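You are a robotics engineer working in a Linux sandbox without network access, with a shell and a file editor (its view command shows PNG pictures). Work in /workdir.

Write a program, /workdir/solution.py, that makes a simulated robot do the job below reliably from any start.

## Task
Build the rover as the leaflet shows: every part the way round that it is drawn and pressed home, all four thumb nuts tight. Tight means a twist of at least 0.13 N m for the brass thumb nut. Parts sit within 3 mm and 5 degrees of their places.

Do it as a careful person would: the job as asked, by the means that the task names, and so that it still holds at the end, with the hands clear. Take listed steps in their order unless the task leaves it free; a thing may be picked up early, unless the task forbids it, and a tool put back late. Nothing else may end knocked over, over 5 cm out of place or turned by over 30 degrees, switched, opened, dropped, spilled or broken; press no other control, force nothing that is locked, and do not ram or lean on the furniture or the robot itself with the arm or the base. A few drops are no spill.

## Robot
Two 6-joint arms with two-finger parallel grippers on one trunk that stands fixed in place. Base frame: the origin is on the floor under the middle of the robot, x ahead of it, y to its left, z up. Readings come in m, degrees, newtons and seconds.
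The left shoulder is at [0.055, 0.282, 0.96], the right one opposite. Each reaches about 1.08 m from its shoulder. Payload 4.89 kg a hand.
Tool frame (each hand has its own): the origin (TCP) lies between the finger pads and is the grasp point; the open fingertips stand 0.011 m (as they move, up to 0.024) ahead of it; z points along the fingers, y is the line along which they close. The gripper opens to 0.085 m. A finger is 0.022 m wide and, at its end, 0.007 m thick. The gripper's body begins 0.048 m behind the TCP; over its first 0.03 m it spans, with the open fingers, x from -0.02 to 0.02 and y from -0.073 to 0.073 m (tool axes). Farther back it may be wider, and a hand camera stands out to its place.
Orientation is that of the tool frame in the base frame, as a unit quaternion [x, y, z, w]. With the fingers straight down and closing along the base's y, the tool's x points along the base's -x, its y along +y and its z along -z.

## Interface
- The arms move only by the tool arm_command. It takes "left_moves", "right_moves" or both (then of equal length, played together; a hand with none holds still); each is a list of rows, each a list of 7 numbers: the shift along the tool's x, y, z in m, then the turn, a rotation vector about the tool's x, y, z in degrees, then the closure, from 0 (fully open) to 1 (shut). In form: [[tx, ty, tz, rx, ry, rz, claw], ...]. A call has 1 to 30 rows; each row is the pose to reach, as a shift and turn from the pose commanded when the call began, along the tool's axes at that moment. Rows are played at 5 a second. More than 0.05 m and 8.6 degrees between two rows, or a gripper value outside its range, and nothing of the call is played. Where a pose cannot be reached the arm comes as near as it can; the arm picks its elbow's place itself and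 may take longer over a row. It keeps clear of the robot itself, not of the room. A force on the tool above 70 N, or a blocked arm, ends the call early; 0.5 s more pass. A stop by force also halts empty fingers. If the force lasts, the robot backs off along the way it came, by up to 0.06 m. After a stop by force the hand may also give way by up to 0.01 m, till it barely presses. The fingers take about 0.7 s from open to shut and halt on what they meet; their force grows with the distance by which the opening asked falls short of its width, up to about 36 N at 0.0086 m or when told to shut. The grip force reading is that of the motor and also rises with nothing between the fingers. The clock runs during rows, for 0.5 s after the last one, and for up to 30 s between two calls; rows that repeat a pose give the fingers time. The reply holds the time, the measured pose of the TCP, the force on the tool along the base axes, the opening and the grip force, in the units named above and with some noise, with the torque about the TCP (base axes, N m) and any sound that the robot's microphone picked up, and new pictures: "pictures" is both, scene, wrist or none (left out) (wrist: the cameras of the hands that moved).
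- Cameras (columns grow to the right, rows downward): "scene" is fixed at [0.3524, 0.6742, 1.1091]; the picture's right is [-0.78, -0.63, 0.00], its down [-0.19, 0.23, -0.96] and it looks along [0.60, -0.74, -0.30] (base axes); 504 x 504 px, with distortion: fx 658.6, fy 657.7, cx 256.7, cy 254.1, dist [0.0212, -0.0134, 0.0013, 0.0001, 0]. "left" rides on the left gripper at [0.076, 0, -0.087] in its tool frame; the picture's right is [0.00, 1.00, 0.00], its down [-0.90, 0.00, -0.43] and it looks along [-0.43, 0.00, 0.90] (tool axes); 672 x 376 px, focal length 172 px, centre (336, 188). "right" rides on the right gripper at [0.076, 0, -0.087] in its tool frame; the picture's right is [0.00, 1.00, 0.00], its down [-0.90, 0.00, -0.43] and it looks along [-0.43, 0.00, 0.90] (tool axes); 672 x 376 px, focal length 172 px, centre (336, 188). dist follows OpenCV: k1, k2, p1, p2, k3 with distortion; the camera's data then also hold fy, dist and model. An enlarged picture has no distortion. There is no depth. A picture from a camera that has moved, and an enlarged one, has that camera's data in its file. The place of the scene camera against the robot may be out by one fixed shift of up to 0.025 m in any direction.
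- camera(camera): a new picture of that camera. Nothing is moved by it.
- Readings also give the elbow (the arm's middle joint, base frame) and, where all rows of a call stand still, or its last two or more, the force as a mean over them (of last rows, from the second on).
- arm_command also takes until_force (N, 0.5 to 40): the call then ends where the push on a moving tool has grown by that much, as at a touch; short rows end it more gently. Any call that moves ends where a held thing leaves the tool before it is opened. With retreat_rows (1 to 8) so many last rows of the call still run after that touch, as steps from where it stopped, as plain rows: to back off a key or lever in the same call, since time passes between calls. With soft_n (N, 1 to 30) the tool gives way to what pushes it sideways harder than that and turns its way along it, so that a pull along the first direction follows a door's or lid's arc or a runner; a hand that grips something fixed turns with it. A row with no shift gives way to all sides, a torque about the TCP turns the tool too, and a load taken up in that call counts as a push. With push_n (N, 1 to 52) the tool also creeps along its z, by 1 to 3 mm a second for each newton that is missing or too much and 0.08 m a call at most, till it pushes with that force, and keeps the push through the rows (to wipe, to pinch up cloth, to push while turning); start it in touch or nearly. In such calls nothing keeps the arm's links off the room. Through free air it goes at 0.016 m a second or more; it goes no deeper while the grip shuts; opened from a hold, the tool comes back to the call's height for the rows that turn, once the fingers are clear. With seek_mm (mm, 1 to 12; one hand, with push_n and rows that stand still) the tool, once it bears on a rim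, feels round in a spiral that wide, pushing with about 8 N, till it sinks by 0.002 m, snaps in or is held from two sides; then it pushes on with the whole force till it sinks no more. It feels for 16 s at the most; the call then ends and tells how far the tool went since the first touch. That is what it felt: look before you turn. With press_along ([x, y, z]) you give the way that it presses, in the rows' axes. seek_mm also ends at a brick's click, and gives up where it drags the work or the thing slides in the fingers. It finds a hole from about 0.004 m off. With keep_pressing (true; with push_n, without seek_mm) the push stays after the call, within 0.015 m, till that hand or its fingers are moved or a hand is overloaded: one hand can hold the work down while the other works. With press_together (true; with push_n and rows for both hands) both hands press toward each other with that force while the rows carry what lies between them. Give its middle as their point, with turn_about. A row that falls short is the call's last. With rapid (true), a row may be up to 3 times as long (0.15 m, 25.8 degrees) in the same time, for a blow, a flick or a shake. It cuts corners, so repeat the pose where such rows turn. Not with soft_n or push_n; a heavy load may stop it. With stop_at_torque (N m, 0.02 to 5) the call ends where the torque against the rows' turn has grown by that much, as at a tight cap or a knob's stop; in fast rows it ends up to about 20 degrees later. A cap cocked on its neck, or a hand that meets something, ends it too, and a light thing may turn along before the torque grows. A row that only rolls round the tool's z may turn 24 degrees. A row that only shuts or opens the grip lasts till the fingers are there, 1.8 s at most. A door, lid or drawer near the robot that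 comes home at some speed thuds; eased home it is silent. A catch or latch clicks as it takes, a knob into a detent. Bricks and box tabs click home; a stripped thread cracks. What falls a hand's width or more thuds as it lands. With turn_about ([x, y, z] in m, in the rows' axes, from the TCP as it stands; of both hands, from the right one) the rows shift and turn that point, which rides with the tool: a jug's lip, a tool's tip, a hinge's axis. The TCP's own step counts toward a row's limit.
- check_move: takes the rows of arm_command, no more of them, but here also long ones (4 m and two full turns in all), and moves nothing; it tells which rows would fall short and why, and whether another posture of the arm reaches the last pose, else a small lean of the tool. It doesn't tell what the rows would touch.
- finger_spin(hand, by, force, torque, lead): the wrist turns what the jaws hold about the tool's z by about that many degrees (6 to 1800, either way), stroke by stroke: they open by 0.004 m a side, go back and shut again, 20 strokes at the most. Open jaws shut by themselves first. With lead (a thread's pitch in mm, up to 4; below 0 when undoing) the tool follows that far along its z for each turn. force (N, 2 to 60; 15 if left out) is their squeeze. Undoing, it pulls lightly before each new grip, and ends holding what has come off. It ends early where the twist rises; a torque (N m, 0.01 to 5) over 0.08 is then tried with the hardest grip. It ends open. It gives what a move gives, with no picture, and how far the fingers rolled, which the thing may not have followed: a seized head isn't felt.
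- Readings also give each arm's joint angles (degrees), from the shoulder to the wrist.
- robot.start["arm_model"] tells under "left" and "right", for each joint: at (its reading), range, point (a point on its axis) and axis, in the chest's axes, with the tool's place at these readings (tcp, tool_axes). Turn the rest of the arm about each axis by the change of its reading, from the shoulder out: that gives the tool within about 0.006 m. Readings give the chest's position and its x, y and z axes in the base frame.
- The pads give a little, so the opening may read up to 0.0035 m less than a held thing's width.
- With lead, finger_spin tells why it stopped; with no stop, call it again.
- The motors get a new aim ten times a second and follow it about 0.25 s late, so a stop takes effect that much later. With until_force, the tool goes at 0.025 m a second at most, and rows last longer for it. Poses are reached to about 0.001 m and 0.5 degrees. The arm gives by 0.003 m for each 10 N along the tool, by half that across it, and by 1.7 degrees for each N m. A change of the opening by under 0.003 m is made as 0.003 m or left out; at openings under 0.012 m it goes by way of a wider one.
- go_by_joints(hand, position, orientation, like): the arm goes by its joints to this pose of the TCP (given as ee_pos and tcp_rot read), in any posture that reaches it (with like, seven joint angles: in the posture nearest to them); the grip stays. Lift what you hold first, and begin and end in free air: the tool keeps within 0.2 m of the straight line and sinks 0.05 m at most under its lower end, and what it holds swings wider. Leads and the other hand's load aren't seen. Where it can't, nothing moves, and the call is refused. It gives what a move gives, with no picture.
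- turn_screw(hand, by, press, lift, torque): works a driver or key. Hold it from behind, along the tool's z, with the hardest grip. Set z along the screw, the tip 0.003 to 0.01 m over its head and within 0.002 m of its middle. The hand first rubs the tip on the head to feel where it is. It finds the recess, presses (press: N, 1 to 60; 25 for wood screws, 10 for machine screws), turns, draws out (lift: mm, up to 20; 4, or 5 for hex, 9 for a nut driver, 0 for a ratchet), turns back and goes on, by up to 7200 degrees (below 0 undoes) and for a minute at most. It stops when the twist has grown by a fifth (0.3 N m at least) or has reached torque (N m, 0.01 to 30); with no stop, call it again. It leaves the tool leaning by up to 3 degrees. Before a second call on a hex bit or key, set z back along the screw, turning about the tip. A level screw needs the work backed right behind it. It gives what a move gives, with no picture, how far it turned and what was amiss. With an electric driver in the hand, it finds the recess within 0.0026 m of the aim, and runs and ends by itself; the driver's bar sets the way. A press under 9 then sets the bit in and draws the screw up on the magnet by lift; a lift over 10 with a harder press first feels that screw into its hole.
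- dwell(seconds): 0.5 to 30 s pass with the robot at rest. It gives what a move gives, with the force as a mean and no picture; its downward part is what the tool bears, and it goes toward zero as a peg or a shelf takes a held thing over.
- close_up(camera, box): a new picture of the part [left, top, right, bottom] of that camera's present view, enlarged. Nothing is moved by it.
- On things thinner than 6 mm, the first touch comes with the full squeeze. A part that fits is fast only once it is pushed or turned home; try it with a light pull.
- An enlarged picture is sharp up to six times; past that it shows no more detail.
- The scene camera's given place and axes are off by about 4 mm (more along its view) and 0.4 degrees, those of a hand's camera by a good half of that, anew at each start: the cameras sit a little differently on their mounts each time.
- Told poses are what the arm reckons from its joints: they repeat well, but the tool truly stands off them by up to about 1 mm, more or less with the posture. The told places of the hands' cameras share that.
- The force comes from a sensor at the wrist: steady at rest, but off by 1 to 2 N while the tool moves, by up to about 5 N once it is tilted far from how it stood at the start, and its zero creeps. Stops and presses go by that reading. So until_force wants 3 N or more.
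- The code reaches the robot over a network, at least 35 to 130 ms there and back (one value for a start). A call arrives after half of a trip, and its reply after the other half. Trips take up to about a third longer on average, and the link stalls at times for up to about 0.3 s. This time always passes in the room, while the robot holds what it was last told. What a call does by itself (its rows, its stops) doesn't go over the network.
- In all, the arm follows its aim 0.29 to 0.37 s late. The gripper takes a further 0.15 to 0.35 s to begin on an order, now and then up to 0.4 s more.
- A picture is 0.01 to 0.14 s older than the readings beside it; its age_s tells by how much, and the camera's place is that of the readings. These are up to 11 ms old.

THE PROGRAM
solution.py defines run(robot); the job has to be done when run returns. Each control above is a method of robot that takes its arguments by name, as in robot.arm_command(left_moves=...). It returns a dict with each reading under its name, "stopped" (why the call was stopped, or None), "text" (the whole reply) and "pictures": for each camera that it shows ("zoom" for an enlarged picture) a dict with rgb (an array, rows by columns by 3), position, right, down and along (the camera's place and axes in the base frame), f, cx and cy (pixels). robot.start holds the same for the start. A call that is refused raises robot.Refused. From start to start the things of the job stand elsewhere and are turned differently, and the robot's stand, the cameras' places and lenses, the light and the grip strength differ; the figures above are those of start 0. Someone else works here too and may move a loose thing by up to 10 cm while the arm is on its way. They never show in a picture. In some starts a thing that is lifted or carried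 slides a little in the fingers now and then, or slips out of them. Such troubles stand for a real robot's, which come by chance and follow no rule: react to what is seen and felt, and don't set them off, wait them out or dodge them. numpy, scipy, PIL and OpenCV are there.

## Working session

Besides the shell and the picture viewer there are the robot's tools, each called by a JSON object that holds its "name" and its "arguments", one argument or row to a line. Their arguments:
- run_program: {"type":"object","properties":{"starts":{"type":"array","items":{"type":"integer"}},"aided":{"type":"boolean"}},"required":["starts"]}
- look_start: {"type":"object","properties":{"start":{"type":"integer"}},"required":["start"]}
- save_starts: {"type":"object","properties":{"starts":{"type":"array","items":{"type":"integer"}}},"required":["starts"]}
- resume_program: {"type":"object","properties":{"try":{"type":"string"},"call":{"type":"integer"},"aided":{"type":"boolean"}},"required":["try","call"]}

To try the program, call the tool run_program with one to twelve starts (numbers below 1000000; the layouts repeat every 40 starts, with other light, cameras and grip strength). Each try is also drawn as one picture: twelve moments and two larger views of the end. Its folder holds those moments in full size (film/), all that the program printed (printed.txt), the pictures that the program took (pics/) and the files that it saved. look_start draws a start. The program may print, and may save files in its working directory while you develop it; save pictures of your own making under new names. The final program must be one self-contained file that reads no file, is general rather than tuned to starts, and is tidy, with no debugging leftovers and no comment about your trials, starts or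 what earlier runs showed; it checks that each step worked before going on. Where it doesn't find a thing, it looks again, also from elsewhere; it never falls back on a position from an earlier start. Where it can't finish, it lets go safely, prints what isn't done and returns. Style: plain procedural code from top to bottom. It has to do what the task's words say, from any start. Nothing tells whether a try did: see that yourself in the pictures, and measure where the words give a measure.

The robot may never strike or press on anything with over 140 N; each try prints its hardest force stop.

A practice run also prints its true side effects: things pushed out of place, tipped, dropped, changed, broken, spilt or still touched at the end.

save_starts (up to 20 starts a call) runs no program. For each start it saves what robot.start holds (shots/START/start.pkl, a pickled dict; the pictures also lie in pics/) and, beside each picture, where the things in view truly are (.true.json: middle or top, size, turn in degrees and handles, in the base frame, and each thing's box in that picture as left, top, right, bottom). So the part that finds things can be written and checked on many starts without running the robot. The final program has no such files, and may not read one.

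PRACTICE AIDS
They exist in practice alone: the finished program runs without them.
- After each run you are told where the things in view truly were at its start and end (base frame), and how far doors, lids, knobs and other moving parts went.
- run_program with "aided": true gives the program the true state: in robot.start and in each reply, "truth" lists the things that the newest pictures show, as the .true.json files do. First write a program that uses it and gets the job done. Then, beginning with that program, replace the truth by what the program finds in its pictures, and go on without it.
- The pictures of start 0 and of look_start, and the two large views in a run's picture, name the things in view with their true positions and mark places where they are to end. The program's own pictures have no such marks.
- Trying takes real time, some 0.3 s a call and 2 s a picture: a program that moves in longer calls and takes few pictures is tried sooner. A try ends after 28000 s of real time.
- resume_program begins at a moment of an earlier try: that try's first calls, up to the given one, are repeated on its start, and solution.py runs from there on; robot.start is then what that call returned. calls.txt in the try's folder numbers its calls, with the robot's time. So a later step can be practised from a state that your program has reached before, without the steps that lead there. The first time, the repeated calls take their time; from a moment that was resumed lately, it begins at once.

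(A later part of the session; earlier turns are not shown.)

```bash
cd /workdir && cat src/d_vision.py src/e_finding.py
```

```text
# ---------------------------------------------------------------- fitting shapes to pictures

MOUNT = np.array([[0, -0.9024, -0.4308, 0.076], [1, 0, 0, 0], [0, -0.4308, 0.9024, -0.087], [0, 0, 0, 1.0]])
CORRECTION = {hand: np.eye(4) for hand in HANDS}

# Per colour: log red/green, log blue/green, log lightness, and how much that lightness varies.
PALETTE = {
    "red": (0.8, 0.0, 4.7, 9),
    "orange": (0.47, -0.55, 4.9, 9),
    "amber": (0.42, -0.9, 4.9, 9),
    "yellow": (0.16, -0.92, 5.0, 9),
    "brass": (0.14, -0.66, 5.0, 9),
    "blue": (-0.35, 0.55, 4.6, 9),
    "teal": (-0.62, 0.07, 5.0, 9),
    "tan": (0.15, -0.16, 5.1, 0.6),
    "white": (0.0, -0.01, 5.35, 0.45),
    "steel": (0.02, -0.03, 4.9, 9),
    "black": (-0.02, 0.04, 4.0, 0.5),
    "": (0.0, 0.0, 4.9, 9),
}
COLOURS = list(PALETTE)
TINTS = np.array(list(PALETTE.values()))[:, :3]
BLACK, NOTHING = COLOURS.index("black"), COLOURS.index("")
TABLE_TINT = np.array([-0.13, 0.11])
GLARE = 5.42


def lens(picture):
    """The camera's pose for a picture."""
    return picture["camera"] @ CORRECTION[picture["hand"]]


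def pixels(picture, points):
    """Where points, given in the camera's frame, fall in the picture."""
    return points[..., :2] / np.maximum(points[..., 2:], 0.005) * picture["f"] + picture["centre"]


def inside(picture, spots, border=3):
    return ((spots > border) & (spots < np.array(picture["rgb"].shape[1::-1]) - border)).all(-1)


def sample(image, spots):
    spots = (spots - 0.5).astype(np.float32)
    return cv2.remap(image, spots[..., 0], spots[..., 1], cv2.INTER_LINEAR, borderMode=cv2.BORDER_REPLICATE)


def tint(rgb):
    logs = np.log(rgb + np.float32(12))
    return np.stack([logs[..., 0] - logs[..., 1], logs[..., 2] - logs[..., 1], np.log(rgb.mean(-1) + np.float32(12))], -1)


def likeness(tints, colour):
    """How well tints suit a colour, from 0 to 1."""
    red, blue, light, spread = PALETTE[colour]
    strength = np.hypot(red, blue)
    off = (tints[..., :2] - [red, blue]) @ turn(Z, heading([red, blue]))[:2, :2]
    if strength > 0.4:
        off[..., 1] *= strength / np.maximum(strength + off[..., 0], strength)
        off[..., 0] = np.minimum(off[..., 0], 0)
    darker = tints[..., 2] - light
    darker = np.maximum(darker, 0) if colour == "black" else np.minimum(darker, 0)
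    widths = 0.06 + strength * np.array([0.25, 0.07])
    like = np.exp(-0.5 * (((off / widths) ** 2).sum(-1) + (darker / spread) ** 2))
    return np.maximum(like, 0.8 * (tints[..., 2] > GLARE)) if colour == "brass" else like


def outline(solids, eye, step):
    """Points on the edges that show from the eye: place, direction, and colour and facing on either side."""
    ends = np.vstack([solid["corners"][solid["edges"]] for solid in solids])
    sides = np.vstack([solid["sides"] for solid in solids])
    front = np.einsum("eij,ej->ei", sides, eye - ends[:, 0]) > 0
    ends = ends[(front[:, 0] != front[:, 1]) | (front[:, 0] & np.concatenate([solid["crisp"] for solid in solids]))]
    along = ends[:, 1] - ends[:, 0]
    total = np.concatenate([[0], np.cumsum(norm(np.cross(along, unit(ends[:, 0] - eye))))])
    place = np.interp(np.arange(step / 2, total[-1], step), total, np.arange(len(total)))
    edge = np.minimum(place.astype(int), len(ends) - 1)
    points, along = ends[edge, 0] + along[edge] * (place - edge)[:, None], unit(along[edge])
    across = unit(np.cross(points - eye, along))
    rays = unit(points - eye + across * np.array([-0.12, 0, 0.12])[:, None, None] * MM)
    depth, which, facing = (v.reshape(3, len(points), -1) for v in cast(solids, eye, rays.reshape(-1, 3)))
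    depth = np.minimum(depth[..., 0], 9.0)
    colour = np.array([COLOURS.index(solid["colour"]) for solid in solids] + [NOTHING])[which[::2, :, 0]]
    flush = (colour[0] == colour[1]) & ((facing[0] * facing[2]).sum(1) > 0.6) & (abs(depth[0] - depth[2]) < MM)
    shows = (depth[1] > norm(points - eye) - 0.2 * MM) & ~flush
    return points[shows], across[shows], colour.T[shows], facing[::2].swapaxes(0, 1)[shows]


def edges_in(picture, solids, pose, spacing):
    """The unhidden outline of solids at a pose, in the camera's frame, with the step in tint expected across it."""
    camera = lens(picture)
    to_camera = inv(camera) @ pose
    distance = np.median([norm(apply(to_camera, solid["middle"])) for solid in solids])
    points, across, colour, facing = outline(solids, inv(to_camera)[:3, 3], spacing * distance / picture["f"])
    points, across = apply(to_camera, points), across @ to_camera[:3, :3].T
    spots = pixels(picture, points)
    keep = inside(picture, spots) & (points[:, 2] > 0.02)
    for blocker, where in picture["blockers"]:
        seen_from = inv(where) @ camera
        for aside in (-0.7 * MM, 0.7 * MM):
            rays = unit(points[keep] + aside * across[keep]) @ seen_from[:3, :3].T
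            keep[keep] = cast(blocker, seen_from[:3, 3], rays)[0] > norm(points[keep]) + 0.3 * MM
    points, across, spots, colour, upward = points[keep], across[keep], spots[keep], colour[keep], facing[keep] @ pose[2, :3]
    step = TINTS[colour[:, 1]] - TINTS[colour[:, 0]]
    dark = colour == BLACK
    step[:, 2] = np.where(dark[:, 0] != dark[:, 1], 1.0 * dark[:, 0] - dark[:, 1], 0)
    alike = colour[:, 0] == colour[:, 1]
    step[alike, 2] = 0.7 * np.diff(np.maximum(upward[alike], 0))[:, 0]
    along = np.cross(across, points)
    tangent = unit(pixels(picture, points + 1e-3 * along) - spots)
    return {"points": points, "spots": spots, "normals": tangent[:, ::-1] * [-1, 1], "colour": colour, "step": step}


def profiles(picture, edges, reach):
    """Across each edge point: offsets in pixels, and how well a real edge there suits the expected one."""
    offsets = np.arange(-reach - 2, reach + 2.1, 0.5)
    spots = edges["spots"][:, None] + edges["normals"][:, None] * offsets[:, None]
    along = edges["normals"][:, None, ::-1] * [1, -1]
    rgb = sum(sample(picture["rgb"], spots + k * along) for k in (-1.5, 0, 1.5)) / 3
    slope = norm(rgb[:, 6:-2] - rgb[:, 2:-6]) / 2
    tints = tint(rgb)
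    step = tints[:, 8:] - tints[:, :-8]
    sure = np.clip(norm(edges["step"]) / 0.35, 0, 1)[:, None]
    step[..., 2] *= np.where(abs(edges["step"][:, 2:]) > 0.1, 1, 0.4)
    suits = np.clip(0.25 + 1.5 * (unit(step) * unit(edges["step"])[:, None]).sum(-1), 0.05, 1)
    suits = np.maximum(suits, 0.7 * (np.maximum(tints[:, 8:, 2], tints[:, :-8, 2]) > GLARE))
    peak = np.zeros(slope.shape)
    peak[:, 1:-1] = (slope[:, 1:-1] >= slope[:, :-2]) & (slope[:, 1:-1] > slope[:, 2:])
    bend = np.minimum(np.roll(slope, 1, 1) - 2 * slope + np.roll(slope, -1, 1), -1e-6)
    exact = offsets[4:-4] + 0.25 * np.clip((np.roll(slope, 1, 1) - np.roll(slope, -1, 1)) / bend, -1, 1)
    faint = np.maximum(slope - 0.8, 0)
    return exact, peak * faint / (faint + 3) * (sure * suits + (1 - sure) * 0.6)


def nudge(twist):
    """The pose for a small shift (m) and turn (radians)."""
    return shift(*twist[:3]) @ turn(twist[3:], np.degrees(1))


def carried(pose):
    """The matrix that carries a small shift and turn from a pose's own axes into those it is given in."""
    spin = pose[:3, :3]
    return np.block([[spin, np.cross(pose[:3, 3], spin.T).T], [np.zeros((3, 3)), spin]])


def edge_term(picture, solids, pose, reach, spacing=5):
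    """Edge candidates for a picture, and how each point's offset changes as the solids move before the camera."""
    edges = edges_in(picture, solids, pose, spacing)
    points, normals = edges["points"], edges["normals"]
    if len(points) < 5:
        return None
    depth = points[:, 2:]
    pull = np.hstack([normals, -(normals * points[:, :2]).sum(1, keepdims=True) / depth]) * picture["f"] / depth
    scale = max(1.0, reach * picture["f"] / np.median(depth))
    offsets, worth = profiles(picture, edges, int(min(max(scale, 3), 40)))
    return {"slopes": np.hstack([pull, np.cross(points, pull)]), "offsets": offsets, "worth": worth, "scale": scale}


def best_step(terms, stiffness, rest):
    """Robust least squares: the unknowns that bring the edge points onto edges, held toward rest by stiffness."""
    step = np.zeros(len(rest))
    for narrow in (0.7, 0.5, 0.35, 0.25, 0.2):
        weights, pulls = stiffness.copy(), stiffness @ (rest - step)
        for term in terms:
            width = max(term["scale"] * narrow, 0.9)
            gaps = term["offsets"] - (term["slopes"] @ step)[:, None]
            worth = term["worth"] * np.exp(-0.5 * (gaps / width) ** 2)
            best = np.arange(len(gaps)), worth.argmax(1)
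            weighed = term["slopes"].T * worth[best] / width**2 * 0.3
            weights += weighed @ term["slopes"]
            pulls += weighed @ gaps[best]
        step += np.linalg.solve(weights, pulls)
    return step


def fit(solids, pose, pictures, reaches=(4, 2, 1), spread=(20, 20, 20, 30, 30, 30), axes=None):
    """The pose, near the given one, at which the solids suit the pictures; spread (mm, degrees) is along axes."""
    axes = placed(np.eye(4) if axes is None else axes, pose[:3, 3])
    stiffness = np.diag(1 / (np.array(spread) * np.repeat([MM, np.radians(1)], 3)) ** 2)
    gone = np.zeros(6)
    for reach in reaches:
        terms = []
        for picture in pictures:
            term = edge_term(picture, solids, pose, reach * MM)
            if term:
                terms.append({**term, "slopes": term["slopes"] @ carried(inv(lens(picture)) @ axes)})
        step = best_step(terms, stiffness, -gone)
        pose, gone = axes @ nudge(step) @ inv(axes) @ pose, gone + step
        axes = placed(axes, pose[:3, 3])
    return pose


# ---------------------------------------------------------------- finding things

# What to look for: per kind its key colour, middle and radius (mm) of the patch of that colour, the axes that may point up.
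LOOKS = {
    "tan tray": ("tan", (0, 0, 5), 110, [Z]),
    "white tray": ("white", (0, 0, 5), 110, [Z]),
    "chassis": ("black", (0, 0, 17), 60, [Z]),
    "deck": ("teal", (0, 0, 3), 55, [Z]),
    "wheel": ("black", (0, 0, 0), 16, [Y, -Z, unit([0, 0.6, 1])]),
    "red motor": ("yellow", (0, 12, 14), 12, [Z, X, -X, -Z]),
    "blue motor": ("yellow", (0, 12, 14), 12, [Z, X, -X, -Z]),
    "battery": ("orange", (0, 6, 10), 14, [Z, X, -X]),
    "board": ("red", (0, 0, 1), 22, [Z, -Z, unit([0.65, 0, 1]), unit([-0.65, 0, 1])]),
    "bumper": ("red", (0, 0, 5), 14, [Z, Y, -Z, unit([0, 1, 0.8])]),
    "sensor": ("blue", (0, -5, 14), 12, [-Y, unit([0, -1, -0.7]), unit([0, -1, 0.5]), Y, Z]),
    "lamp": ("amber", (0, 0, 12), 8, [Y, Z]),
    "nut": ("brass", (0, 0, 7), 9, [Z, -Z, unit([0, 0.55, 1])]),
    "spacer": ("white", (0, 0, 0), 8, [Y]),
}
ROUND = ("wheel", "spacer", "nut", "lamp")
COUNT = {kind: {"wheel": 2, "spacer": 4, "nut": 4}.get(kind, 1) for kind in SHAPES}
LEVEL = ("tan tray", "white tray", "chassis", "leaflet")
SURE = {kind: 0.1 if kind in LEVEL else {"board": 0.18, "spacer": 0.3, "nut": 0.28}.get(kind, 0.25) for kind in SHAPES}
FREE, FLAT = (20, 20, 20, 30, 30, 30), (20, 20, 0.001, 0.001, 0.001, 30)


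@functools.cache
def corners_of(kind):
    points = np.vstack([solid["corners"] for solid in SHAPES[kind]])
    return points[ConvexHull(points).vertices]


def middle_of(kind):
    return (corners_of(kind).min(0) + corners_of(kind).max(0)) / 2


def size_of(kind):
    return norm(corners_of(kind) - middle_of(kind)).max()


def foot(kind, pose):
    return apply(pose, corners_of(kind))[:, 2].min()


def floor_at(things, point):
    """The height of the table, or of the floor of the tray that lies at a point."""
    trays = [apply(inv(thing["pose"]), point) for thing in things if "tray" in thing["kind"]]
    return TABLE + 0.005 * any((abs(spot[:2]) < [0.11, 0.14]).all() for spot in trays)


def along_sight(picture, point, height):
    """The point at a height that the picture shows in the same place."""
    eye = lens(picture)[:3, 3]
    return eye + (point - eye) * (height - eye[2]) / (point[2] - eye[2])


def level_grid(middle, half, cell):
    """Points of a level grid, indexed [x, y]."""
    counts = np.round(np.broadcast_to(half, 2) / cell)
    x, y = np.meshgrid(*(np.arange(-n, n + 1) * cell for n in counts), indexing="ij")
    return middle + np.stack([x, y, 0 * x], -1)


def tints_at(picture, points):
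    """The picture's tints where it shows these points, and whether it does."""
    spots = pixels(picture, apply(inv(lens(picture)), points))
    return tint(sample(picture["rgb"], spots)), inside(picture, spots)


def balance(picture):
    """Log gains for red, green and blue that give the table top its own tint."""
    tints, shown = tints_at(picture, level_grid([0.8, 0, TABLE], (0.2, 0.6), 0.005))
    tints = tints[shown & (tints[..., 2] > 4.5)][:, :2]
    bluish = tints[:, 1] - tints[:, 0]
    usual = np.median(tints[bluish > np.median(bluish)], 0)
    for _ in range(5):
        usual = np.median(tints[norm(tints - usual) < 0.05], 0)
    return 1.1 * np.insert(TABLE_TINT - usual, 1, 0).astype(np.float32)


def balanced(rgb, gains):
    """The picture with the gains applied, but less so where it is nearly white."""
    return rgb * np.exp(gains * np.clip((255 - rgb.mean(-1, keepdims=True)) / 50, 0, 1))


def patches(picture, colour, radius, area):
    """Points where the picture shows a patch of a colour of about that radius, within an area (middle, half size)."""
    cell = max(radius / 8, MM)
    grid = level_grid(area[0], area[1], cell)
    tints, shown = tints_at(picture, grid)
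    like = (likeness(tints, colour) * shown).astype(np.float32)
    blur = [cv2.GaussianBlur(like, (0, 0), k * radius / cell) for k in (0.6, 1.8)]
    stands_out = blur[0] - blur[1]
    peak = (stands_out == ndimage.maximum_filter(stands_out, int(2 * radius / cell) + 1)) & (stands_out > 0.12)
    return grid[peak]


def rings(picture, area, known):
    """Poses of standing spacers, told by their tops: a bright ring round a dark hole."""
    grid = level_grid([*area[0][:2], TABLE + 0.0305], area[1], 0.7 * MM)
    tints, shown = tints_at(picture, grid)
    light = cv2.GaussianBlur(tints[..., 2], (0, 0), 1)
    around = [np.roll(light, (round(6.7 * np.cos(a)), round(6.7 * np.sin(a))), (0, 1)) for a in np.arange(12) * np.pi / 6]
    depth = (np.min(around, 0) - light) * shown * (np.min(around, 0) > 4.9)
    tops = grid[(depth == ndimage.maximum_filter(depth, 9)) & (depth > 0.3)]
    return [shift(*along_sight(picture, top, floor_at(known, top) + 0.028) - 0.014 * Z) for top in tops]


def stereo(kind, picture, point, pictures):
    """The point on a picture's line of sight at which all pictures show a kind's colour best."""
    colour, _, radius, _ = LOOKS[kind]
    points = np.array([along_sight(picture, point, TABLE + height) for height in np.arange(0.005, 0.09, 0.002)])
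    patch = level_grid(np.zeros(3), radius * MM, radius * MM / 3).reshape(-1, 3)
    return points[sum(likeness(tints_at(other, points[:, None] + patch)[0], colour).mean(1) for other in pictures).argmax()]


def all_ways_up(kind):
    heights, around = np.linspace(-1, 1, 50), 2.4 * np.arange(50)
    ups = np.stack([np.sqrt(1 - heights**2) * np.cos(around), np.sqrt(1 - heights**2) * np.sin(around), heights], 1)
    return [turn(X, tilt)[2, :3] for tilt in range(0, 181, 15)] if kind in ROUND else ups


def match(kind, picture, point, floor=None):
    """The poses near a point whose colours suit the picture best, each with its score; on a floor, or else any way up."""
    key, ups = LOOKS[kind][1], LOOKS[kind][3] if floor else all_ways_up(kind)
    solids = SHAPES[kind]
    eye, cell, slack = lens(picture)[:3, 3], max(size_of(kind) / 13, 0.9 * MM), 5
    grid = level_grid(point, 17 * cell, cell)
    tints, shown = tints_at(picture, level_grid(point, (17 + slack) * cell, cell / 2))
    names = sorted({solid["colour"] for solid in solids} - {"", "steel"})
    like = np.stack([np.where(shown, likeness(tints, name), 0.3) for name in names], -1).astype(np.float32)
    like = np.atleast_3d(cv2.GaussianBlur(like, (3, 3), 1))[::2, ::2]
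    labels = np.array([solid["colour"] for solid in solids] + ["-"])
    found = []
    for up in ups:
        rest = swing(up, Z)
        height = point[2] - apply(rest, key)[2] * MM
        if floor:
            height = TABLE if kind in LEVEL else floor + 0.01 * (kind == "deck") - foot(kind, rest)
        scored = []
        yaws = range(-120, -50, 10) if "tray" in kind else range(0, 360, 10)
        for yaw in [0] if kind in ROUND and abs(up[2]) == 1 else yaws:
            pose = turn(Z, yaw) @ rest
            lever = apply(pose, np.array(key) * MM)
            pose = placed(pose, along_sight(picture, point, height + lever[2]) - lever)
            rays = unit(grid - eye).reshape(-1, 3) @ pose[:3, :3]
            seen = labels[cast(solids, apply(inv(pose), eye), rays)[1]].reshape(grid.shape[:2])
            masks = np.stack([seen == name for name in names], -1)
            areas = masks.sum((0, 1))
            rim = np.atleast_3d(cv2.dilate(masks.astype(np.uint8), np.ones((5, 5)))) * ~masks
            weights = (masks / (areas + 1e-9) - 0.7 * rim / (rim.sum((0, 1)) + 1e-9)) * np.sqrt(areas) / np.sqrt(areas).sum()
            scores = cv2.matchTemplate(like, weights.astype(np.float32), cv2.TM_CCORR)
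            offset = (np.array(np.unravel_index(scores.argmax(), scores.shape)) - slack) * cell
            scored.append((scores.max(), shift(*offset) @ pose))
        found.append(max(scored, key=lambda entry: entry[0]))
    return found


def agreement(solids, pose, pictures):
    """How well the pictures bear out solids at a pose: the share of their outline with a fitting edge and colours."""
    total, count, seen = 0.0, 8.0, {}
    for picture in pictures:
        edges = edges_in(picture, solids, pose, 4)
        if len(edges["spots"]) < 5:
            continue
        slack = max(1.0, 0.5 * MM * picture["f"] / np.median(edges["points"][:, 2]))
        offsets, worth = profiles(picture, edges, int(2 * slack))
        good = (worth * np.exp(-0.5 * (offsets / slack) ** 2)).max(1)
        sides = tint(sample(picture["rgb"], edges["spots"][:, None] + (slack + 2) * edges["normals"][:, None] * [[-1], [1]]))
        for index in set(edges["colour"].ravel()) - {NOTHING, COLOURS.index("steel")}:
            here = edges["colour"] == index
            like = np.sqrt(likeness(sides, COLOURS[index]))
            good *= np.where(here, 0.4 + 0.6 * like, 1).prod(1)
            if here.sum() > 8 and (index != BLACK or len(solids) < 5):
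                seen[index] = max(seen.get(index, 0), like[here].mean())
        weight = np.where(edges["colour"][:, 0] == edges["colour"][:, 1], 0.3, 1.0)
        total, count = total + good @ weight, count + weight.sum()
    return total / count * min(1.0, 0.4 + 1.5 * min(seen.values(), default=1))


def showing(pictures, point):
    """The pictures that show a point, of the one hand that sees it best."""
    shown = [p for p in pictures if inside(p, pixels(p, apply(inv(lens(p)), point)), 10)]
    views = [[p for p in shown if p["hand"] == hand] for hand in HANDS]
    return max(views, key=lambda some: sum(norm(lens(p)[:3, 3] - point) ** -3 for p in some))


def settle_on(kind, pose, pictures, known=()):
    """A thing, fitted to the pictures from a guessed pose, with a score for how well they bear it out."""
    pictures = showing(pictures, pose[:3, 3])
    wide = min(size_of(kind) / MM / 7, 12)
    pose = fit(SHAPES[kind], pose, pictures, (wide + 0.5,), FLAT)
    pose = fit(SHAPES[kind], pose, pictures, (wide + 0.5, wide / 2 + 1, 1.5, 1), FLAT if kind in LEVEL else FREE)
    sunk = max(0.0, floor_at(known, pose[:3, 3]) - 2 * MM - foot(kind, pose)) * (kind not in LEVEL + ("deck",))
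    return {"kind": kind, "pose": pose, "score": agreement(SHAPES[kind], pose, pictures) - 20 * sunk}


def right_way_round(thing, pictures, known):
    """The thing, or the same turned end for end if the pictures bear that out better; a nut is told by its collar."""
    kind, pose = thing["kind"], thing["pose"]
    if kind == "nut":
        other = pose @ shift(0, 0, 13.5 * MM) @ turn(X, 180)
    else:
        other = pose @ shift(*2 * middle_of(kind)[:2]) @ turn(Z, 180)
    both = [thing, settle_on(kind, other, pictures, known)]
    scores = np.array([one["score"] for one in both])
    if kind == "nut":
        knurl, collar = SHAPES["nut"][:1], [{**SHAPES["nut"][1], "colour": ""}]
        hiding = [[{**p, "blockers": p["blockers"] + [(knurl, one["pose"])]} for p in pictures] for one in both]
        scores += np.array([agreement(collar, one["pose"], seen) + 0.11 * max(one["pose"][2, 2], 0) for one, seen in zip(both, hiding)])
        note("collar", np.round(scores, 2), np.round([one["pose"][2, 2] for one in both], 1), np.round([one["score"] for one in both], 2))  #D
    return both[np.argmax(scores)]


def explained(things, picture, point, colour):
    """Whether a known thing accounts for a patch of colour at a point."""
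    eye = lens(picture)[:3, 3]
    for thing in things:
        solids, back = SHAPES[thing["kind"]], inv(thing["pose"])
        which = cast(solids, apply(back, eye), unit(point - eye)[None] @ back[:3, :3].T)[1][0]
        if which >= 0 and "tray" not in thing["kind"] and (thing["kind"] == "leaflet" or solids[which]["colour"] == colour):
            return True
    return False


def overlap(a, b):
    """Whether the middle of one of two things lies within the box of the other."""
    for one, other in ((a, b), (b, a)):
        point, box = apply(inv(other["pose"]) @ one["pose"], middle_of(one["kind"])), corners_of(other["kind"])
        if not {a["kind"], b["kind"]} & {"deck", *LEVEL} and (point > box.min(0)).all() and (point < box.max(0)).all():
            return True
    return False


def guesses_for(kind, pictures, area, known, tumbled):
    """Rough poses for a kind of thing, the most promising first."""
    colour, _, radius, _ = LOOKS[kind]
    guesses = []
    for picture in pictures:
        for point in patches(picture, colour, radius * MM, area):
            if explained(known, picture, point, colour):
                continue
            place = (stereo(kind, picture, point, pictures), None) if tumbled else (point, floor_at(known, point))
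            guesses += [guess for guess in match(kind, picture, *place) if guess[0] > 0.2]
        if kind == "spacer":
            guesses += [(1, pose) for pose in rings(picture, area, known)]
    if COUNT[kind] > 1 or tumbled:
        reach, spread = ((5, 3), FREE) if tumbled else ((2,), FLAT)
        guesses = sorted(guesses, key=lambda guess: -guess[0])[: 60 if tumbled else None]
        guesses = [(0, fit(SHAPES[kind], pose, showing(pictures, pose[:3, 3]), reach, spread)) for _, pose in guesses]
        guesses = [(agreement(SHAPES[kind], pose, showing(pictures, pose[:3, 3])), pose) for _, pose in guesses]
    return [pose for _, pose in sorted(guesses, key=lambda guess: -guess[0])]


def discover(kind, pictures, area, known, wanted, tumbled=False):
    """Up to so many things of a kind that the pictures show within an area, apart from the known things."""
    tried = []
    for pose in guesses_for(kind, pictures, area, known, tumbled):
        alike = (norm((pose - old)[:3, 3]) < 0.3 * size_of(kind) and angle(pose[2, :3], old[2, :3]) < 10 for old in tried)
        if len(tried) < 6 + 5 * wanted and not any(alike):
            tried.append(pose)
    found = [settle_on(kind, pose, pictures, known) for pose in tried]
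    chosen = []
    for thing in sorted(found, key=lambda thing: -thing["score"]):
        if len(chosen) < wanted and thing["score"] > SURE[kind] and not any(overlap(thing, other) for other in known + chosen):
            chosen.append(thing)
    return chosen


def find_leaflet(tray, pictures):
    """The leaflet stands behind the tan tray and to its left."""
    guesses = [shift(*tray[:3, 3]) @ shift(x, y) @ turn(Z, yaw) for x in (0.18, 0.21) for y in (0.22, 0.26, 0.3) for yaw in (-5, 5)]
    return max((settle_on("leaflet", pose, pictures) for pose in guesses), key=lambda thing: thing["score"])


def calibrate(hand, thing, pictures):
    """Fits a level thing and the place of a hand's camera on its mount together."""
    spread = np.r_[FLAT, [2] * 3, [0.25] * 3] * np.tile(np.repeat([MM, np.radians(1)], 3), 2)
    for reach in (8, 6, 4, 3, 2, 1.5, 1):
        axes = shift(*thing["pose"][:3, 3])
        terms = []
        for picture in pictures:
            term = edge_term(picture, SHAPES[thing["kind"]], thing["pose"], reach * MM)
            if term:
                terms.append({**term, "slopes": np.hstack([term["slopes"] @ carried(inv(lens(picture)) @ axes), -term["slopes"]])})
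        off = np.r_[np.zeros(6), CORRECTION[hand][:3, 3], np.radians(rotvec(CORRECTION[hand]))]
        step = best_step(terms, np.diag(1 / spread**2), -off)
        thing["pose"] = axes @ nudge(step[:6]) @ inv(axes) @ thing["pose"]
        CORRECTION[hand] = CORRECTION[hand] @ nudge(step[6:])
```

```bash
cd /workdir && cat src/f_planning.py src/g_motion.py
```

```text
# ---------------------------------------------------------------- room to move

GROUND_CORNER, GROUND_CELLS = np.array([0.35, -0.65]), np.array([950, 1300])
MARGINS = np.array([0, 1.5, 3, 5, 8, 12], np.float32)
PARKING = {hand: placed(tool_down(0), [0.36, 0.36 * SIDE[hand], 1.1]) for hand in HANDS}
BENCH = {"middle": np.array([0.75, 0, TABLE]), "half width": 1.0, "site": np.eye(4)}  # set once the trays are found
CHANCE = np.random.default_rng(0)


def cells(points):
    index = np.clip(np.rint((points[..., :2] - GROUND_CORNER) / MM).astype(int), 0, GROUND_CELLS - 1)
    return index[..., 0], index[..., 1]


def ground_of(things):
    """Height maps of the table with these things on it, widened by each margin and by the size of the arm's joints."""
    heights = np.full(GROUND_CELLS, TABLE, np.float32)
    for thing in things:
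        for solid in moved(SHAPES[thing["kind"]], thing["pose"]):
            (x0, x1), (y0, y1) = cells(np.array([solid["corners"].min(0), solid["corners"].max(0)]))
            spots = np.mgrid[x0 : x1 + 1, y0 : y1 + 1].transpose(1, 2, 0) * MM + GROUND_CORNER
            upward = solid["normals"][:, 2] + 1e-9
            levels = (solid["offsets"] - spots @ solid["normals"][:, :2].T) / upward
            top, bottom = levels[..., upward > 0].min(-1), levels[..., upward < 0].max(-1)
            window = heights[x0 : x1 + 1, y0 : y1 + 1]
            np.maximum(window, np.where(top >= bottom, top, 0), out=window)
    discs = [(np.hypot(*np.mgrid[-int(r) : int(r) + 1, -int(r) : int(r) + 1]) <= r).astype(np.uint8) for r in MARGINS]
    return np.stack([cv2.dilate(heights, disc) for disc in discs + [np.ones((101, 101), np.uint8)]], -1)


def clearance(ground, poses, points, upward=1.0):
    """For each pose, the least room (mm, up to the last margin) round these points; room under them counts upward times."""
    rooms = np.zeros(len(poses))
    levels, columns = ground.reshape(-1, ground.shape[-1]), np.float32(np.c_[points, np.ones(len(points))].T)
    poses = np.float32(shift(*MM / 2 - GROUND_CORNER) @ poses)[:, :3]
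    for first in range(0, len(poses), 100):
        x, y, z = (poses[first : first + 100].swapaxes(0, 1).reshape(-1, 4) @ columns).reshape(3, -1)
        cell = np.int32(x / MM) * GROUND_CELLS[1] + np.int32(y / MM)
        cell[(cell < 0) | (cell >= len(levels))] = 0
        near = np.flatnonzero(z - levels[cell, -2] < MARGINS[-1] * MM)
        over = (z[near] - levels[cell[near], :-1].T.copy()) * np.float32(upward / MM)
        room = np.full(len(z), MARGINS[-1])
        room[near] = np.minimum(over, MARGINS[:, None]).max(0)
        rooms[first : first + 100] = room.reshape(-1, len(points)).min(1)
    return rooms


@functools.cache
def gripper_points(width, gap):
    """Points on the fingertips and on the rest of the gripper, opened by a gap on either side of a width (mm)."""
    opening = min(round(width + 2 * gap), 85)
    solids = moved(gripper_shape(opening), shift(0, 0, (fingertip(width) - fingertip(opening)) * MM))
    tips = skin(solids[:4], 3 * MM)
    rest = np.vstack([skin(solids[2:-5], 7 * MM), skin(solids[-5:], 12 * MM)])
    return tips[tips[:, 2] > (fingertip(width) - 24) * MM], rest[rest[:, 2] < (fingertip(width) - 24) * MM]


def crowding(ground, tools, width, gap=2.5):
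    """How cramped the gripper is at each pose; infinite where it would touch something."""
    tips, rest = gripper_points(width, gap)
    room = clearance(ground, tools, tips, 2.0)
    cost = np.where(room > 1.2, 3 / np.maximum(room, 1), np.inf)
    room = clearance(ground, tools[cost < np.inf], rest)
    cost[cost < np.inf] += np.where(room > 3.5, 8 / np.maximum(room, 1), np.inf)
    return cost


def strain(ground, hand, tools, slack=0.0):
    """How awkward each pose is for an arm; infinite where it is out of reach or the wrist would touch something."""
    arm = posture(hand, tools)
    joints = arm["joints"]
    aside = SIDE[hand] * (joints[..., 1] - BENCH["middle"][1])
    free = joints[..., 2] - ground[(*cells(joints), -1)] > 0.065 - 0.005 * slack
    free &= (aside > -0.3 - 0.05 * slack) & (aside < BENCH["half width"] + 0.015 * slack)
    free &= norm((joints - PARKING[OTHER[hand]][:3, 3])[..., :2]) > 0.25 - 0.04 * slack
    able = (arm["stretch"] < 0.809 + 0.005 * slack) & (arm["stretch"] > 0.25)
    able &= (abs(arm["yaw"]) < 62 + 4 * slack) & (abs(arm["roll"]) < 168 + 8 * slack)
    cost = (np.maximum(arm["stretch"] - 0.74, 0) / 0.06) ** 2 + np.maximum(arm["stretch"] - 0.798, 0) / 0.003
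    cost += 0.5 * (arm["roll"] / 160) ** 2 + np.maximum(-aside[..., 0], 0) / 0.25
    return np.where(able & free.all(-1), cost, np.inf)


# ---------------------------------------------------------------- choosing grasps

# The holds on the deck's sockets: closing axis, width and place along the deck (mm).
SOCKETS = [(X, 17.4, -4), (X, 17.4, 8), (X, 17.4, -18), (Y, 45.4, -6), (X, 19, 70), (Y, 13, 70), (X, 14.6, -64), (Y, 14.6, -64)]
# Per kind: the axis that the fingers close along, the width there and the middle of the hold (mm).
GRIPS = {
    "chassis": [(X, 32, (0, -12, 20)), (Y, 54, (0, -26, 20)), (X, 78.8, (0, 42, 42)), (X, 78.8, (0, -76, 42))],
    "bumper": [(Y, 15, (x, 0, 6)) for x in (0, -26, 26)] + [(Z, 18, (x, 0, 3)) for x in (0, -14, 14)],
    "battery": [(X, 26, (0, 0, 8.5)), (Z, 17, (0, 0, 8.5)), (Y, 48, (0, 0, 8.5))],
    "red motor": [(X, 19, (0, 6, 11)), (X, 19, (0, 22, 11)), (Z, 22.5, (0, 8, 11)), (Y, 66, (0, 0, 11))],
    "wheel": [(X, 56, (0, 0, 0))],
    "spacer": [(X, 12.9, (0, 0, 0)), (X, 12.9, (0, 0, 8)), (X, 12.9, (0, 0, -8))],
    "deck": [(axis, width, (0, y, z)) for axis, width, y in SOCKETS for z in (9, 11, 12, 13, 14)],
    "nut": [(X, 19.8, (0, 0, 6.7))],
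    "board": [(X, 42.2, (0, -2, 4)), (Y, 59, (0, -0.5, 2))],
    "lamp": [(X, 17.8, (0, 0, 6)), (Z, 26.8, (0, 0, 7.2))],
    "sensor": [(X, 44.8, (0, -3, 14)), (Y, 13.5, (0, 1.5, 14)), (Z, 31, (0, -2, 8.5))],
}
GRIPS["blue motor"] = GRIPS["red motor"]
# Per kind: the axes that may point up while it is put down to be taken anew.
RESTS = {"bumper": [Y, X, -X], "spacer": [Z, Y], "nut": [Z, Y], "lamp": [Y], "wheel": [Y, -Z], "sensor": [-Y, Y]}
RESTS.update({kind: [Z, X, -X] for kind in ("battery", "red motor", "blue motor")})
REGRASP = 6.0  # the cost of putting a part down to take it anew
ELBOW_ROOM = 0.022  # what is kept free round the rover (m)


def twins(kind, pose):
    """The poses at which a part looks and fits the same as at this one, beginning with its x axis level."""
    if kind not in ROUND:
        return [pose, pose @ turn(Z, 180)] if kind == "bumper" else [pose]
    pose = pose @ turn(Z, heading(pose[2, :2]) + 90) if abs(pose[2, 2]) < 0.999 else pose
    ends = [pose, pose @ turn(X, 180)] if kind == "spacer" else [pose]
    return [end @ turn(Z, spun) for end in ends for spun in range(0, 360, 15)]


@functools.cache
def grasps_for(kind):
    """Ways to hold a part: tool poses in its frame, widths (mm) and how poor each hold is."""
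    surface = skin(SHAPES[kind], 1.5 * MM)
    poses, widths, costs = [], [], []
    for axis, width, middle in GRIPS[kind]:
        second_best = 2.0 * (kind != "bumper" and width != GRIPS[kind][0][1])
        tip, base = fingertip(width), shift(*np.array(middle) * MM) @ swing(Y, axis)
        points = apply(inv(base), surface) / MM
        points = points[norm(points) < 70]
        beyond = abs(points[:, 1]) - width / 2
        faces = [(abs(beyond) < 0.8) & (side * points[:, 1] > 0) & (norm(points[:, ::2]) < 11) for side in (-1, 1)]
        asides = (0,) if kind == "spacer" else (-6, 0, 6)
        for tilt, aside, depth in itertools.product(range(0, 360, 15), asides, (1.5, 3, 4.5, 7, 10)):
            local = turn(Y, tilt) @ shift(aside * MM, 0, (depth - tip) * MM)
            x, _, z = abs(apply(inv(local), points * MM).T[0]) / MM, *apply(inv(local), points * MM).T[1:] / MM
            fingers = (x < 12) & ((beyond < 11) & (z < tip + 1.2 - np.maximum(x - 10, 0)) | (beyond < 17) & (z < tip - 5))
            links = (x < 19) & (beyond < 37) & (z < tip - 37)
            touched = (beyond > 0.8) & (fingers | links) | (x < 40) & (z < -44)
            cover = min(((x < 10.5) & (z < tip - 0.5))[face].mean() for face in faces)
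            if cover > 0.35 and not touched.any():
                poses += [base @ local, base @ local @ turn(Z, 180)]
                widths += [width] * 2
                costs += [second_best + 3 * (1 - cover) ** 2 + abs(aside) / 15 + norm(np.array(middle) - middle_of(kind) / MM) / 40] * 2
    return np.array(poses), np.array(widths), np.array(costs)


def hold_costs(kind, poses, ground, leaning):
    """The cost of each grasp with each hand for a part at each pose; leaning is the tool's tilt that costs one."""
    grasps, widths, _ = grasps_for(kind)
    tools = np.array(poses)[:, None] @ grasps
    tilt = angle(tools[..., :3, 2], -Z)
    costs = np.full((2, *tilt.shape), np.inf)
    fair = (tilt < 61) & (abs(tools[..., 2, 1]) < 0.75)
    for index, hand in enumerate(HANDS):
        raised = strain(ground, hand, shift(0, 0, 0.04) @ tools[fair], 0.8) < np.inf
        costs[index][fair] = np.where(raised, strain(ground, hand, tools[fair]), np.inf)
    for width in set(widths):
        these = (costs.min(0) < np.inf) & (widths == width)
        costs[:, these] += crowding(ground, tools[these], width)
    return (costs + (tilt / leaning) ** 2 + 3 * abs(tools[..., 2, 1])).transpose(1, 0, 2)


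def off_site(points):
    """How far points, given in the chassis' frame, are from the ground that the rover and the fitting of its wheels take up."""
    body, wheels = abs(points[..., :2]) - [0.054, 0.088], abs(points[..., :2] + [0, 0.006]) - [0.09, 0.028]
    return np.minimum(norm(np.maximum(body, 0)), norm(np.maximum(wheels, 0)))


def way_stations(kind, things, ground, spins):
    """Poses with these orientations at which a part can be put down on free and level places, to be taken anew."""
    grid = level_grid(BENCH["middle"], (0.13, 0.46), 0.01).reshape(-1, 3)
    bumpy = cv2.Laplacian(ground[..., 0], cv2.CV_32F) != 0
    low, tall = (cv2.distanceTransform(np.uint8(~taken), cv2.DIST_L2, 3)[cells(grid)] * MM for taken in (bumpy, ground[..., 0] > 0.765))
    room = np.minimum(low - size_of(kind), 0.025) + 0.3 * np.minimum(tall, 0.12) - 0.1 * np.maximum(grid[:, 0] - 0.7, 0)
    room[(low < min(size_of(kind) + 0.005, 0.05)) | (ground[(*cells(grid), 0)] > TABLE + 0.006)] = -np.inf
    room[off_site(apply(inv(BENCH["site"]), grid)) < size_of(kind) + ELBOW_ROOM] = -np.inf
    poses = []
    for side in (-0.2, 0.2, 0, -0.4, 0.4):
        spot = grid[np.argmax(room - 0.25 * abs(grid[:, 1] - BENCH["middle"][1] - side))]
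        if room.max() > -np.inf:
            for spin, yaw in itertools.product(spins, range(0, 360, 30)):
                rest = placed(turn(Z, yaw) @ spin, 0)
                middle = apply(rest, middle_of(kind))
                poses.append(shift(*spot[:2] - middle[:2], floor_at(things, spot) - foot(kind, rest)) @ rest)
        room[norm(grid - spot) < 0.08] = -np.inf
    return poses


def resting_places(kind, things, ground):
    return way_stations(kind, things, ground, [swing(up, Z) for up in RESTS.get(kind, [Z])])


def next_move(thing, goals, things, dearness=0.0, variety=0.0):
    """The first pick and place on the easiest way to take a thing to one of the goals; variety shuffles the grasps."""
    kind = thing["kind"]
    others = [other for other in things if other is not thing]
    ground = ground_of(others)
    grasps, widths, poor = grasps_for(kind)
    poor = poor + variety * CHANCE.random(len(poor))
    starts = twins(kind, thing["pose"])
    taking = hold_costs(kind, starts, ground, 45) + poor
    leaving = hold_costs(kind, goals, ground, 30) + np.reshape(dearness, (-1, 1, 1))
    if kind == "nut":
        leaving[:, :, (norm(grasps[:, :2, 3]) > 0.1 * MM) | (grasps[:, 2, 2] > -0.999)] = np.inf
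    targets = list(goals)
    if (taking.min(0) + leaving.min(0)).min() > 2 * REGRASP and kind != "chassis":
        stations = resting_places(kind, others, ground)
        holding = hold_costs(kind, stations, ground, 45) if stations else leaving[:0]
        direct = leaving
        for _ in range(3):
            onward = (holding + poor + leaving.min(0)).min((1, 2))
            leaving = np.vstack([direct, holding + onward[:, None, None] + REGRASP])
        targets += stations
    total = taking.min(0) + leaving.min(0)
    hand, grasp = np.unravel_index(total.argmin(), total.shape)
    if total[hand, grasp] == np.inf:
        return None
    target = leaving[:, hand, grasp].argmin()
    return {
        "hand": HANDS[hand],
        "from": starts[taking[:, hand, grasp].argmin()],
        "to": targets[target],
        "goal": target if target < len(goals) else None,
        "grasp": grasps[grasp],
        "width": widths[grasp],
        "slack": 3.5,
        "cost": total[hand, grasp],
    }


def rough_move(thing, things, variety):
    """A way to take hold of an awkwardly lying part across whatever comes between the fingers, if there is one."""
    ground = ground_of([other for other in things if other is not thing])
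    surface, middle = (apply(thing["pose"], points) for points in (skin(SHAPES[thing["kind"]], MM), middle_of(thing["kind"])))
    moves = []
    for hand, yaw, lean in itertools.product(HANDS, range(0, 360, 10), (0, 12, 24, 36)):
        base = placed(tool_down(yaw, lean, heading(middle - [0.06, 0.42 * SIDE[hand], 0])), middle)
        x, y, z = apply(inv(base), surface).T / MM
        for aside, depth in itertools.product((-27, -18, -9, 0, 9, 18, 27), (-4, -2, 0, 2, 4, 6)):
            between = abs(x - aside) < 12
            held = y[(abs(x - aside) < 8) & (z < depth - 1)]
            if len(held) < 60 or np.ptp(y[between]) > min(np.ptp(held) + 2.5, 70) or z.min() < depth - 36:
                continue
            width = round(np.ptp(y[between]))
            pose = base @ shift(*np.array([aside, y[between].min() + width / 2, depth - fingertip(width)]) * MM)
            cost = strain(ground, hand, np.array([pose, shift(0, 0, 0.04) @ pose])).max() + crowding(ground, pose[None], width)[0]
            cost += width / 8 + abs(aside) / 15 + lean / 30 - depth / 4 + variety * CHANCE.random()
            moves.append({"hand": hand, "from": thing["pose"], "grasp": inv(thing["pose"]) @ pose, "width": width, "slack": width - 4, "cost": cost})
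    return min((move for move in moves if move["cost"] < np.inf), key=lambda move: move["cost"], default=None)


# ---------------------------------------------------------------- the rover, as the leaflet has it


def seat(x, y, z, spin=np.eye(4)):
    return shift(x * MM, y * MM, z * MM) @ spin


# Per step: the kind of part, its seats in the chassis' frame, and how deep (mm) it goes into them.
STEPS = [
    ("battery", [seat(0, -26, 17)], 6),
    ("bumper", [seat(0, 76, 24)], 6),
    ("red motor", [seat(41, -26, 17)], 6),
    ("blue motor", [seat(-41, -26, 17)], 6),
    ("wheel", [seat(side * 66, -6, 28.4, turn(Y, side * 90)) for side in (-1, 1)], 11),
    ("spacer", [seat(x, y, 31) for x, y in POSTS], 36),
    ("deck", [seat(0, -8, 45)], 8),
    ("nut", [seat(x, y, 48) for x, y in POSTS], 5),
    ("board", [seat(0, -14, 59)], 10),
    ("sensor", [seat(0, 62, 56)], 7),
    ("lamp", [seat(0, -72, 55)], 6),
]


def in_the_way(thing, sites):
    """For each site, whether a thing would have to be moved before the rover is built there."""
    near = off_site(apply(inv(sites) @ thing["pose"], corners_of(thing["kind"]))).min(-1) < ELBOW_ROOM
    return near & (thing["kind"] not in (*LEVEL, "deck", "wheel"))


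def building_sites(chassis, things, bother):
    """Poses for the chassis that are in easy reach, with their costs; bother is the cost of each part in the way."""
    ground = ground_of([thing for thing in things if thing["kind"] in (*LEVEL, "deck", "wheel") and thing is not chassis])
    middle = BENCH["middle"]
    poses = [shift(*spot) @ turn(Z, yaw) for spot in level_grid(middle, (0.12, 0.08), 0.01).reshape(-1, 3) for yaw in range(-180, 1, 15)]
    poses = np.array([chassis["pose"]] + poses)
    footprint = level_grid([0, 0, 0.008], (0.054, 0.088), 0.006).reshape(-1, 3)
    footprint = np.vstack([footprint, level_grid([0, -0.006, 0.004], (0.096, 0.03), 0.006).reshape(-1, 3)])
    room = clearance(ground, poses, footprint, 20.0)
    costs = np.where(room > 1, 12 / np.maximum(room, 1), np.inf) + bother * sum(in_the_way(thing, poses) for thing in things)
    costs += np.maximum(middle[0] - 0.158 - apply(poses, footprint)[..., 0].min(1), 0) / 0.007
    costs += np.maximum(poses[:, 0, 3] - middle[0] + 0.02, 0) / 0.05
    for x, y in POSTS + [(0, 76)]:
        tools = tool_down(0) + np.zeros((len(poses), 1, 1))
        tools[:, :3, 3] = apply(poses, np.array([x, y, 100]) * MM)
        left, right = (np.minimum(strain(ground, hand, tools), 3) for hand in HANDS)
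        costs += 0.1 * left + 0.3 * right + np.where(tools[:, 1, 3] > poses[:, 1, 3], left, right) ** 2 / 3
    costs += np.maximum(-poses[:, 0, 1], 0) * 10
    costs[1:] += 1
    best = np.argsort(costs)[:60]
    return list(poses[best]), costs[best]


# ---------------------------------------------------------------- moving the arms

NOW = {}  # the robot and its latest readings
CLAW = {hand: 0.0 for hand in HANDS}
HELD = {hand: None for hand in HANDS}  # the part in each hand, with its pose in the tool's frame
GAINS = {hand: np.zeros(3, np.float32) for hand in HANDS}
THINGS = []  # all that is known to be on the table; the chassis stands for the rover as far as it is built
SOUNDS = []  # the snaps and pops of the catches, in the order heard
STILL = np.eye(4)


class Trouble(Exception):
    """An attempt that went wrong."""


def ask(control, **arguments):
    """Calls one of the robot's controls, keeps the readings and sees that no part has got away."""
    try:
        NOW.update(getattr(NOW["robot"], control)(**arguments))
    except NOW["robot"].Refused as refusal:
        raise Trouble(f"the robot refused: {refusal}") from None
    SOUNDS.extend(re.findall("snap|pop", " ".join(re.findall("heard:.*", NOW["text"]))))
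    for hand, load in HELD.items():
        if load and opening(hand) < load["width"] - 4:
            load["width"] = opening(hand)
            HELD[hand] = load if opening(hand) > 2 else None
            NOW["lost at"] = placed(tool(hand), [*tool(hand)[:2, 3], TABLE + 0.02])[:3, 3]
            raise Trouble(f"the {load['kind']} slipped in the fingers")
    return NOW["stopped"]


def tool(hand):
    pose = shift(*NOW[hand + "_ee_pos"])
    pose[:3, :3] = Rotation.from_quat(NOW[hand + "_tcp_rot"]).as_matrix()
    return pose


def opening(hand):
    return NOW[hand + "_opening"] / MM


def force_on(hand):
    return np.array(NOW[hand + "_wrist_force"])


def roll(hand):
    return float(posture(hand, tool(hand))["roll"])


def rows(hand, steps):
    return {hand + "_moves": [[*step[:3, 3].tolist(), *rotvec(step).tolist(), CLAW[hand]] for step in steps]}


def act(hand, steps, **options):
    """Plays steps that are given in the tool's frame; returns why they were stopped, if they were."""
    return ask("arm_command", pictures="none", **rows(hand, steps), **options)


def play(paths, **options):
    """Moves hands together through their lists of poses; returns why they were stopped, if they were."""
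    count = max(len(path) for path in paths.values())
    paths = {hand: [tool(hand), *path, *path[-1:] * (count - len(path))] for hand, path in paths.items()}
    for first in range(0, count, 30):
        moves = {}
        for hand, path in paths.items():
            moves.update(rows(hand, inv(path[first]) @ np.array(path[first + 1 : first + 31])))
        if ask("arm_command", pictures="none", **moves, **options):
            break
    return NOW["stopped"]


def grip(hand, width):
    """Sets the fingers to a width in mm; zero shuts them with full force."""
    CLAW[hand] = closure(width)
    act(hand, [STILL])


def sweep(hand, start, end, step, degrees=8.0, eased=False):
    """Poses on the straight way to the end, with the wrist rolling the way round that it can."""
    change = inv(start) @ end
    tip = swing(Z, change[:3, 2])
    twist = heading((inv(tip) @ change)[:3, 0])
    twist += 360 * round((posture(hand, end)["roll"] - posture(hand, start)["roll"] - twist) / 360)
    length = max(norm(change[:3, 3]) / step, np.hypot(norm(rotvec(tip)), twist) / degrees)
    shares = np.linspace(0, 1, int(np.ceil(length * (1.5 if eased else 1) + 0.01)) + 1)[1:]
    shares = shares**2 * (3 - 2 * shares) if eased else shares
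    return [placed(start @ turn(rotvec(tip), s) @ turn(Z, twist * s), apply(start, s * change[:3, 3])) for s in shares]


def outer_points(hand):
    """Points that bound the gripper and what it holds."""
    points = [solid["corners"] for solid in gripper_shape(85) + gripper_shape(0)[:2]]
    if HELD[hand]:
        points.append(apply(HELD[hand]["pose"], corners_of(HELD[hand]["kind"])))
    return np.vstack(points)


def airspace():
    """Height maps of what the arms must pass over on their way: the leaflet, and all else up to the tallest thing."""
    tops = [apply(thing["pose"], corners_of(thing["kind"]))[:, 2].max() for thing in THINGS if thing["kind"] != "leaflet"]
    return NOW["leaflet"], max([TABLE + 0.06, *tops]) + 0.015


def aloft(hand, tools):
    """Whether the arm can take each of these poses, well clear of all things."""
    ground, roof = airspace()
    spots = apply(np.array(tools), outer_points(hand))
    clear = (spots[..., 2] > np.maximum(ground[(*cells(spots), -1)] - 0.04, roof)).all(1)
    return clear & (strain(ground, hand, np.array(tools), 1.0) < np.inf)


def route(hand, goal):
    """Rapid rows to a pose: up, across at a safe height and down."""
    start = tool(hand)
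    shoulder = np.array([0.06, 0.42 * SIDE[hand], 0])
    for rise, reach in sorted(itertools.product(np.arange(0.8, 1.15, 0.01), np.arange(1.1, 0.6, -0.03)), key=lambda p: p[0] - p[1]):
        ends = []
        for pose in (start, goal):
            out = (pose[:3, 3] - shoulder) * [1, 1, 0]
            ends.append(placed(pose, shoulder + unit(out) * min(norm(out), reach) + Z * max(pose[2, 3], rise)))
        if aloft(hand, ends).all() and aloft(hand, sweep(hand, *ends, 0.04, 15)).all():
            break
    else:
        raise Trouble("no clear way for the arm")
    path = []
    for a, b, step in ((start, ends[0], 0.04), (*ends, 0.06 if HELD[hand] else 0.12), (ends[1], goal, 0.04)):
        if abs(a - b).max() > 1e-4:
            path += sweep(hand, a, b, step, 24, eased=True)
    return path + [goal]


def travel(**goals):
    """Takes hands to poses through free air; a hand that isn't named gets out of the way, one given None stays."""
    for hand in HANDS:
        if hand not in goals and norm((tool(hand) - PARKING[hand])[:3, 3]) > 0.03:
            goals[hand] = PARKING[hand]
    goals = {hand: goal for hand, goal in goals.items() if goal is not None}
    stopped = play({hand: route(hand, goal) for hand, goal in goals.items()}, rapid=True)
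    if stopped or any(norm((tool(hand) - goal)[:3, 3]) > 0.012 for hand, goal in goals.items()):
        raise Trouble("the arm did not get there")


def glide(hand, goal, step=0.02, **options):
    """A short, straight move."""
    return play({hand: sweep(hand, tool(hand), goal, step)}, **options)


def feel_along(hand, poses, force):
    """Goes slowly through poses, till the tool touches something with a force."""
    starts = [tool(hand), *poses]
    return play({hand: [pose for a, b in zip(starts, poses) for pose in sweep(hand, a, b, 0.005, 3)]}, until_force=force)


# ---------------------------------------------------------------- looking


def picture_of(hand, box):
    """An enlarged picture of a part of a hand camera's view."""
    shot = NOW["robot"].close_up(camera=hand, box=[float(side) for side in box])["pictures"]["zoom"]
    return {
        "hand": hand,
        "camera": tool(hand) @ MOUNT,
        "f": shot["f"],
        "centre": np.array([shot["cx"], shot["cy"]]),
        "rgb": balanced(cv2.GaussianBlur(shot["rgb"].astype(np.float32), (0, 0), 0.7), GAINS[hand]),
        "blockers": [(gripper_shape(round(opening(hand))), tool(hand))],
    }


def snap(hand, point, radius):
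    """An enlarged picture of what lies within a radius of a point."""
    seen = apply(inv(tool(hand) @ MOUNT), point)
    whole = np.array([336, 188])
    half = whole * np.clip(172 * radius / seen[2] / 188, 1 / 6, 1)
    middle = np.clip(whole + 172 * seen[:2] / seen[2], half, 2 * whole - half)
    return picture_of(hand, [*middle - half, *middle + half])


def panorama(hand):
    """Four enlarged pictures of the view above the fingers, joined into one."""
    def joined(a, b, axis):
        gain = np.sqrt(np.median((a.take(-1, axis) + 1) / (b.take(0, axis) + 1)))
        return np.concatenate([a / gain, b * gain], axis)

    tiles = [picture_of(hand, [u, v, u + 192, v + 107]) for v in (0, 107) for u in (144, 336)]
    a, b, c, d = (tile["rgb"] for tile in tiles)
    return {**tiles[0], "rgb": joined(joined(a, b, 1), joined(c, d, 1), 0)}


def views_of(hand, point, radius, count, distance=0.2):
    """Pictures of a place from several sides."""
    toward = heading(point - [0.06, 0.42 * SIDE[hand], 0])
    tools = np.array([tool_down(yaw, lean, toward) for lean in (0, 12, 24, 36) for yaw in range(0, 360, 15)])
    tools = np.array([placed(pose, point - apply(pose @ MOUNT, far * Z)) for far in (distance, distance + 0.05) for pose in tools])
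    sights, rolls = (tools @ MOUNT)[:, :3, 2], posture(hand, tools)["roll"]
    costs = np.where(aloft(hand, tools), strain(NOW["leaflet"], hand, tools), np.inf) + angle(tools[:, :3, 2], -Z) / 30
    costs += np.maximum(angle(sights, -Z) - 35, 0) / 10 + (norm(tools[:, :3, 3] - point) - distance) / 0.03
    if costs.min() == np.inf:
        raise Trouble("the place is out of reach")
    CLAW[hand] = CLAW[hand] if HELD[hand] else 0.0
    pictures = []
    for _ in range(count):
        best = np.argmin(costs + abs(rolls - roll(hand)) / 200)
        costs += np.maximum(44 - angle(sights, sights[best]), 0) / 6
        travel(**{hand: tools[best]})
        pictures.append(snap(hand, point, radius))
    return pictures
```

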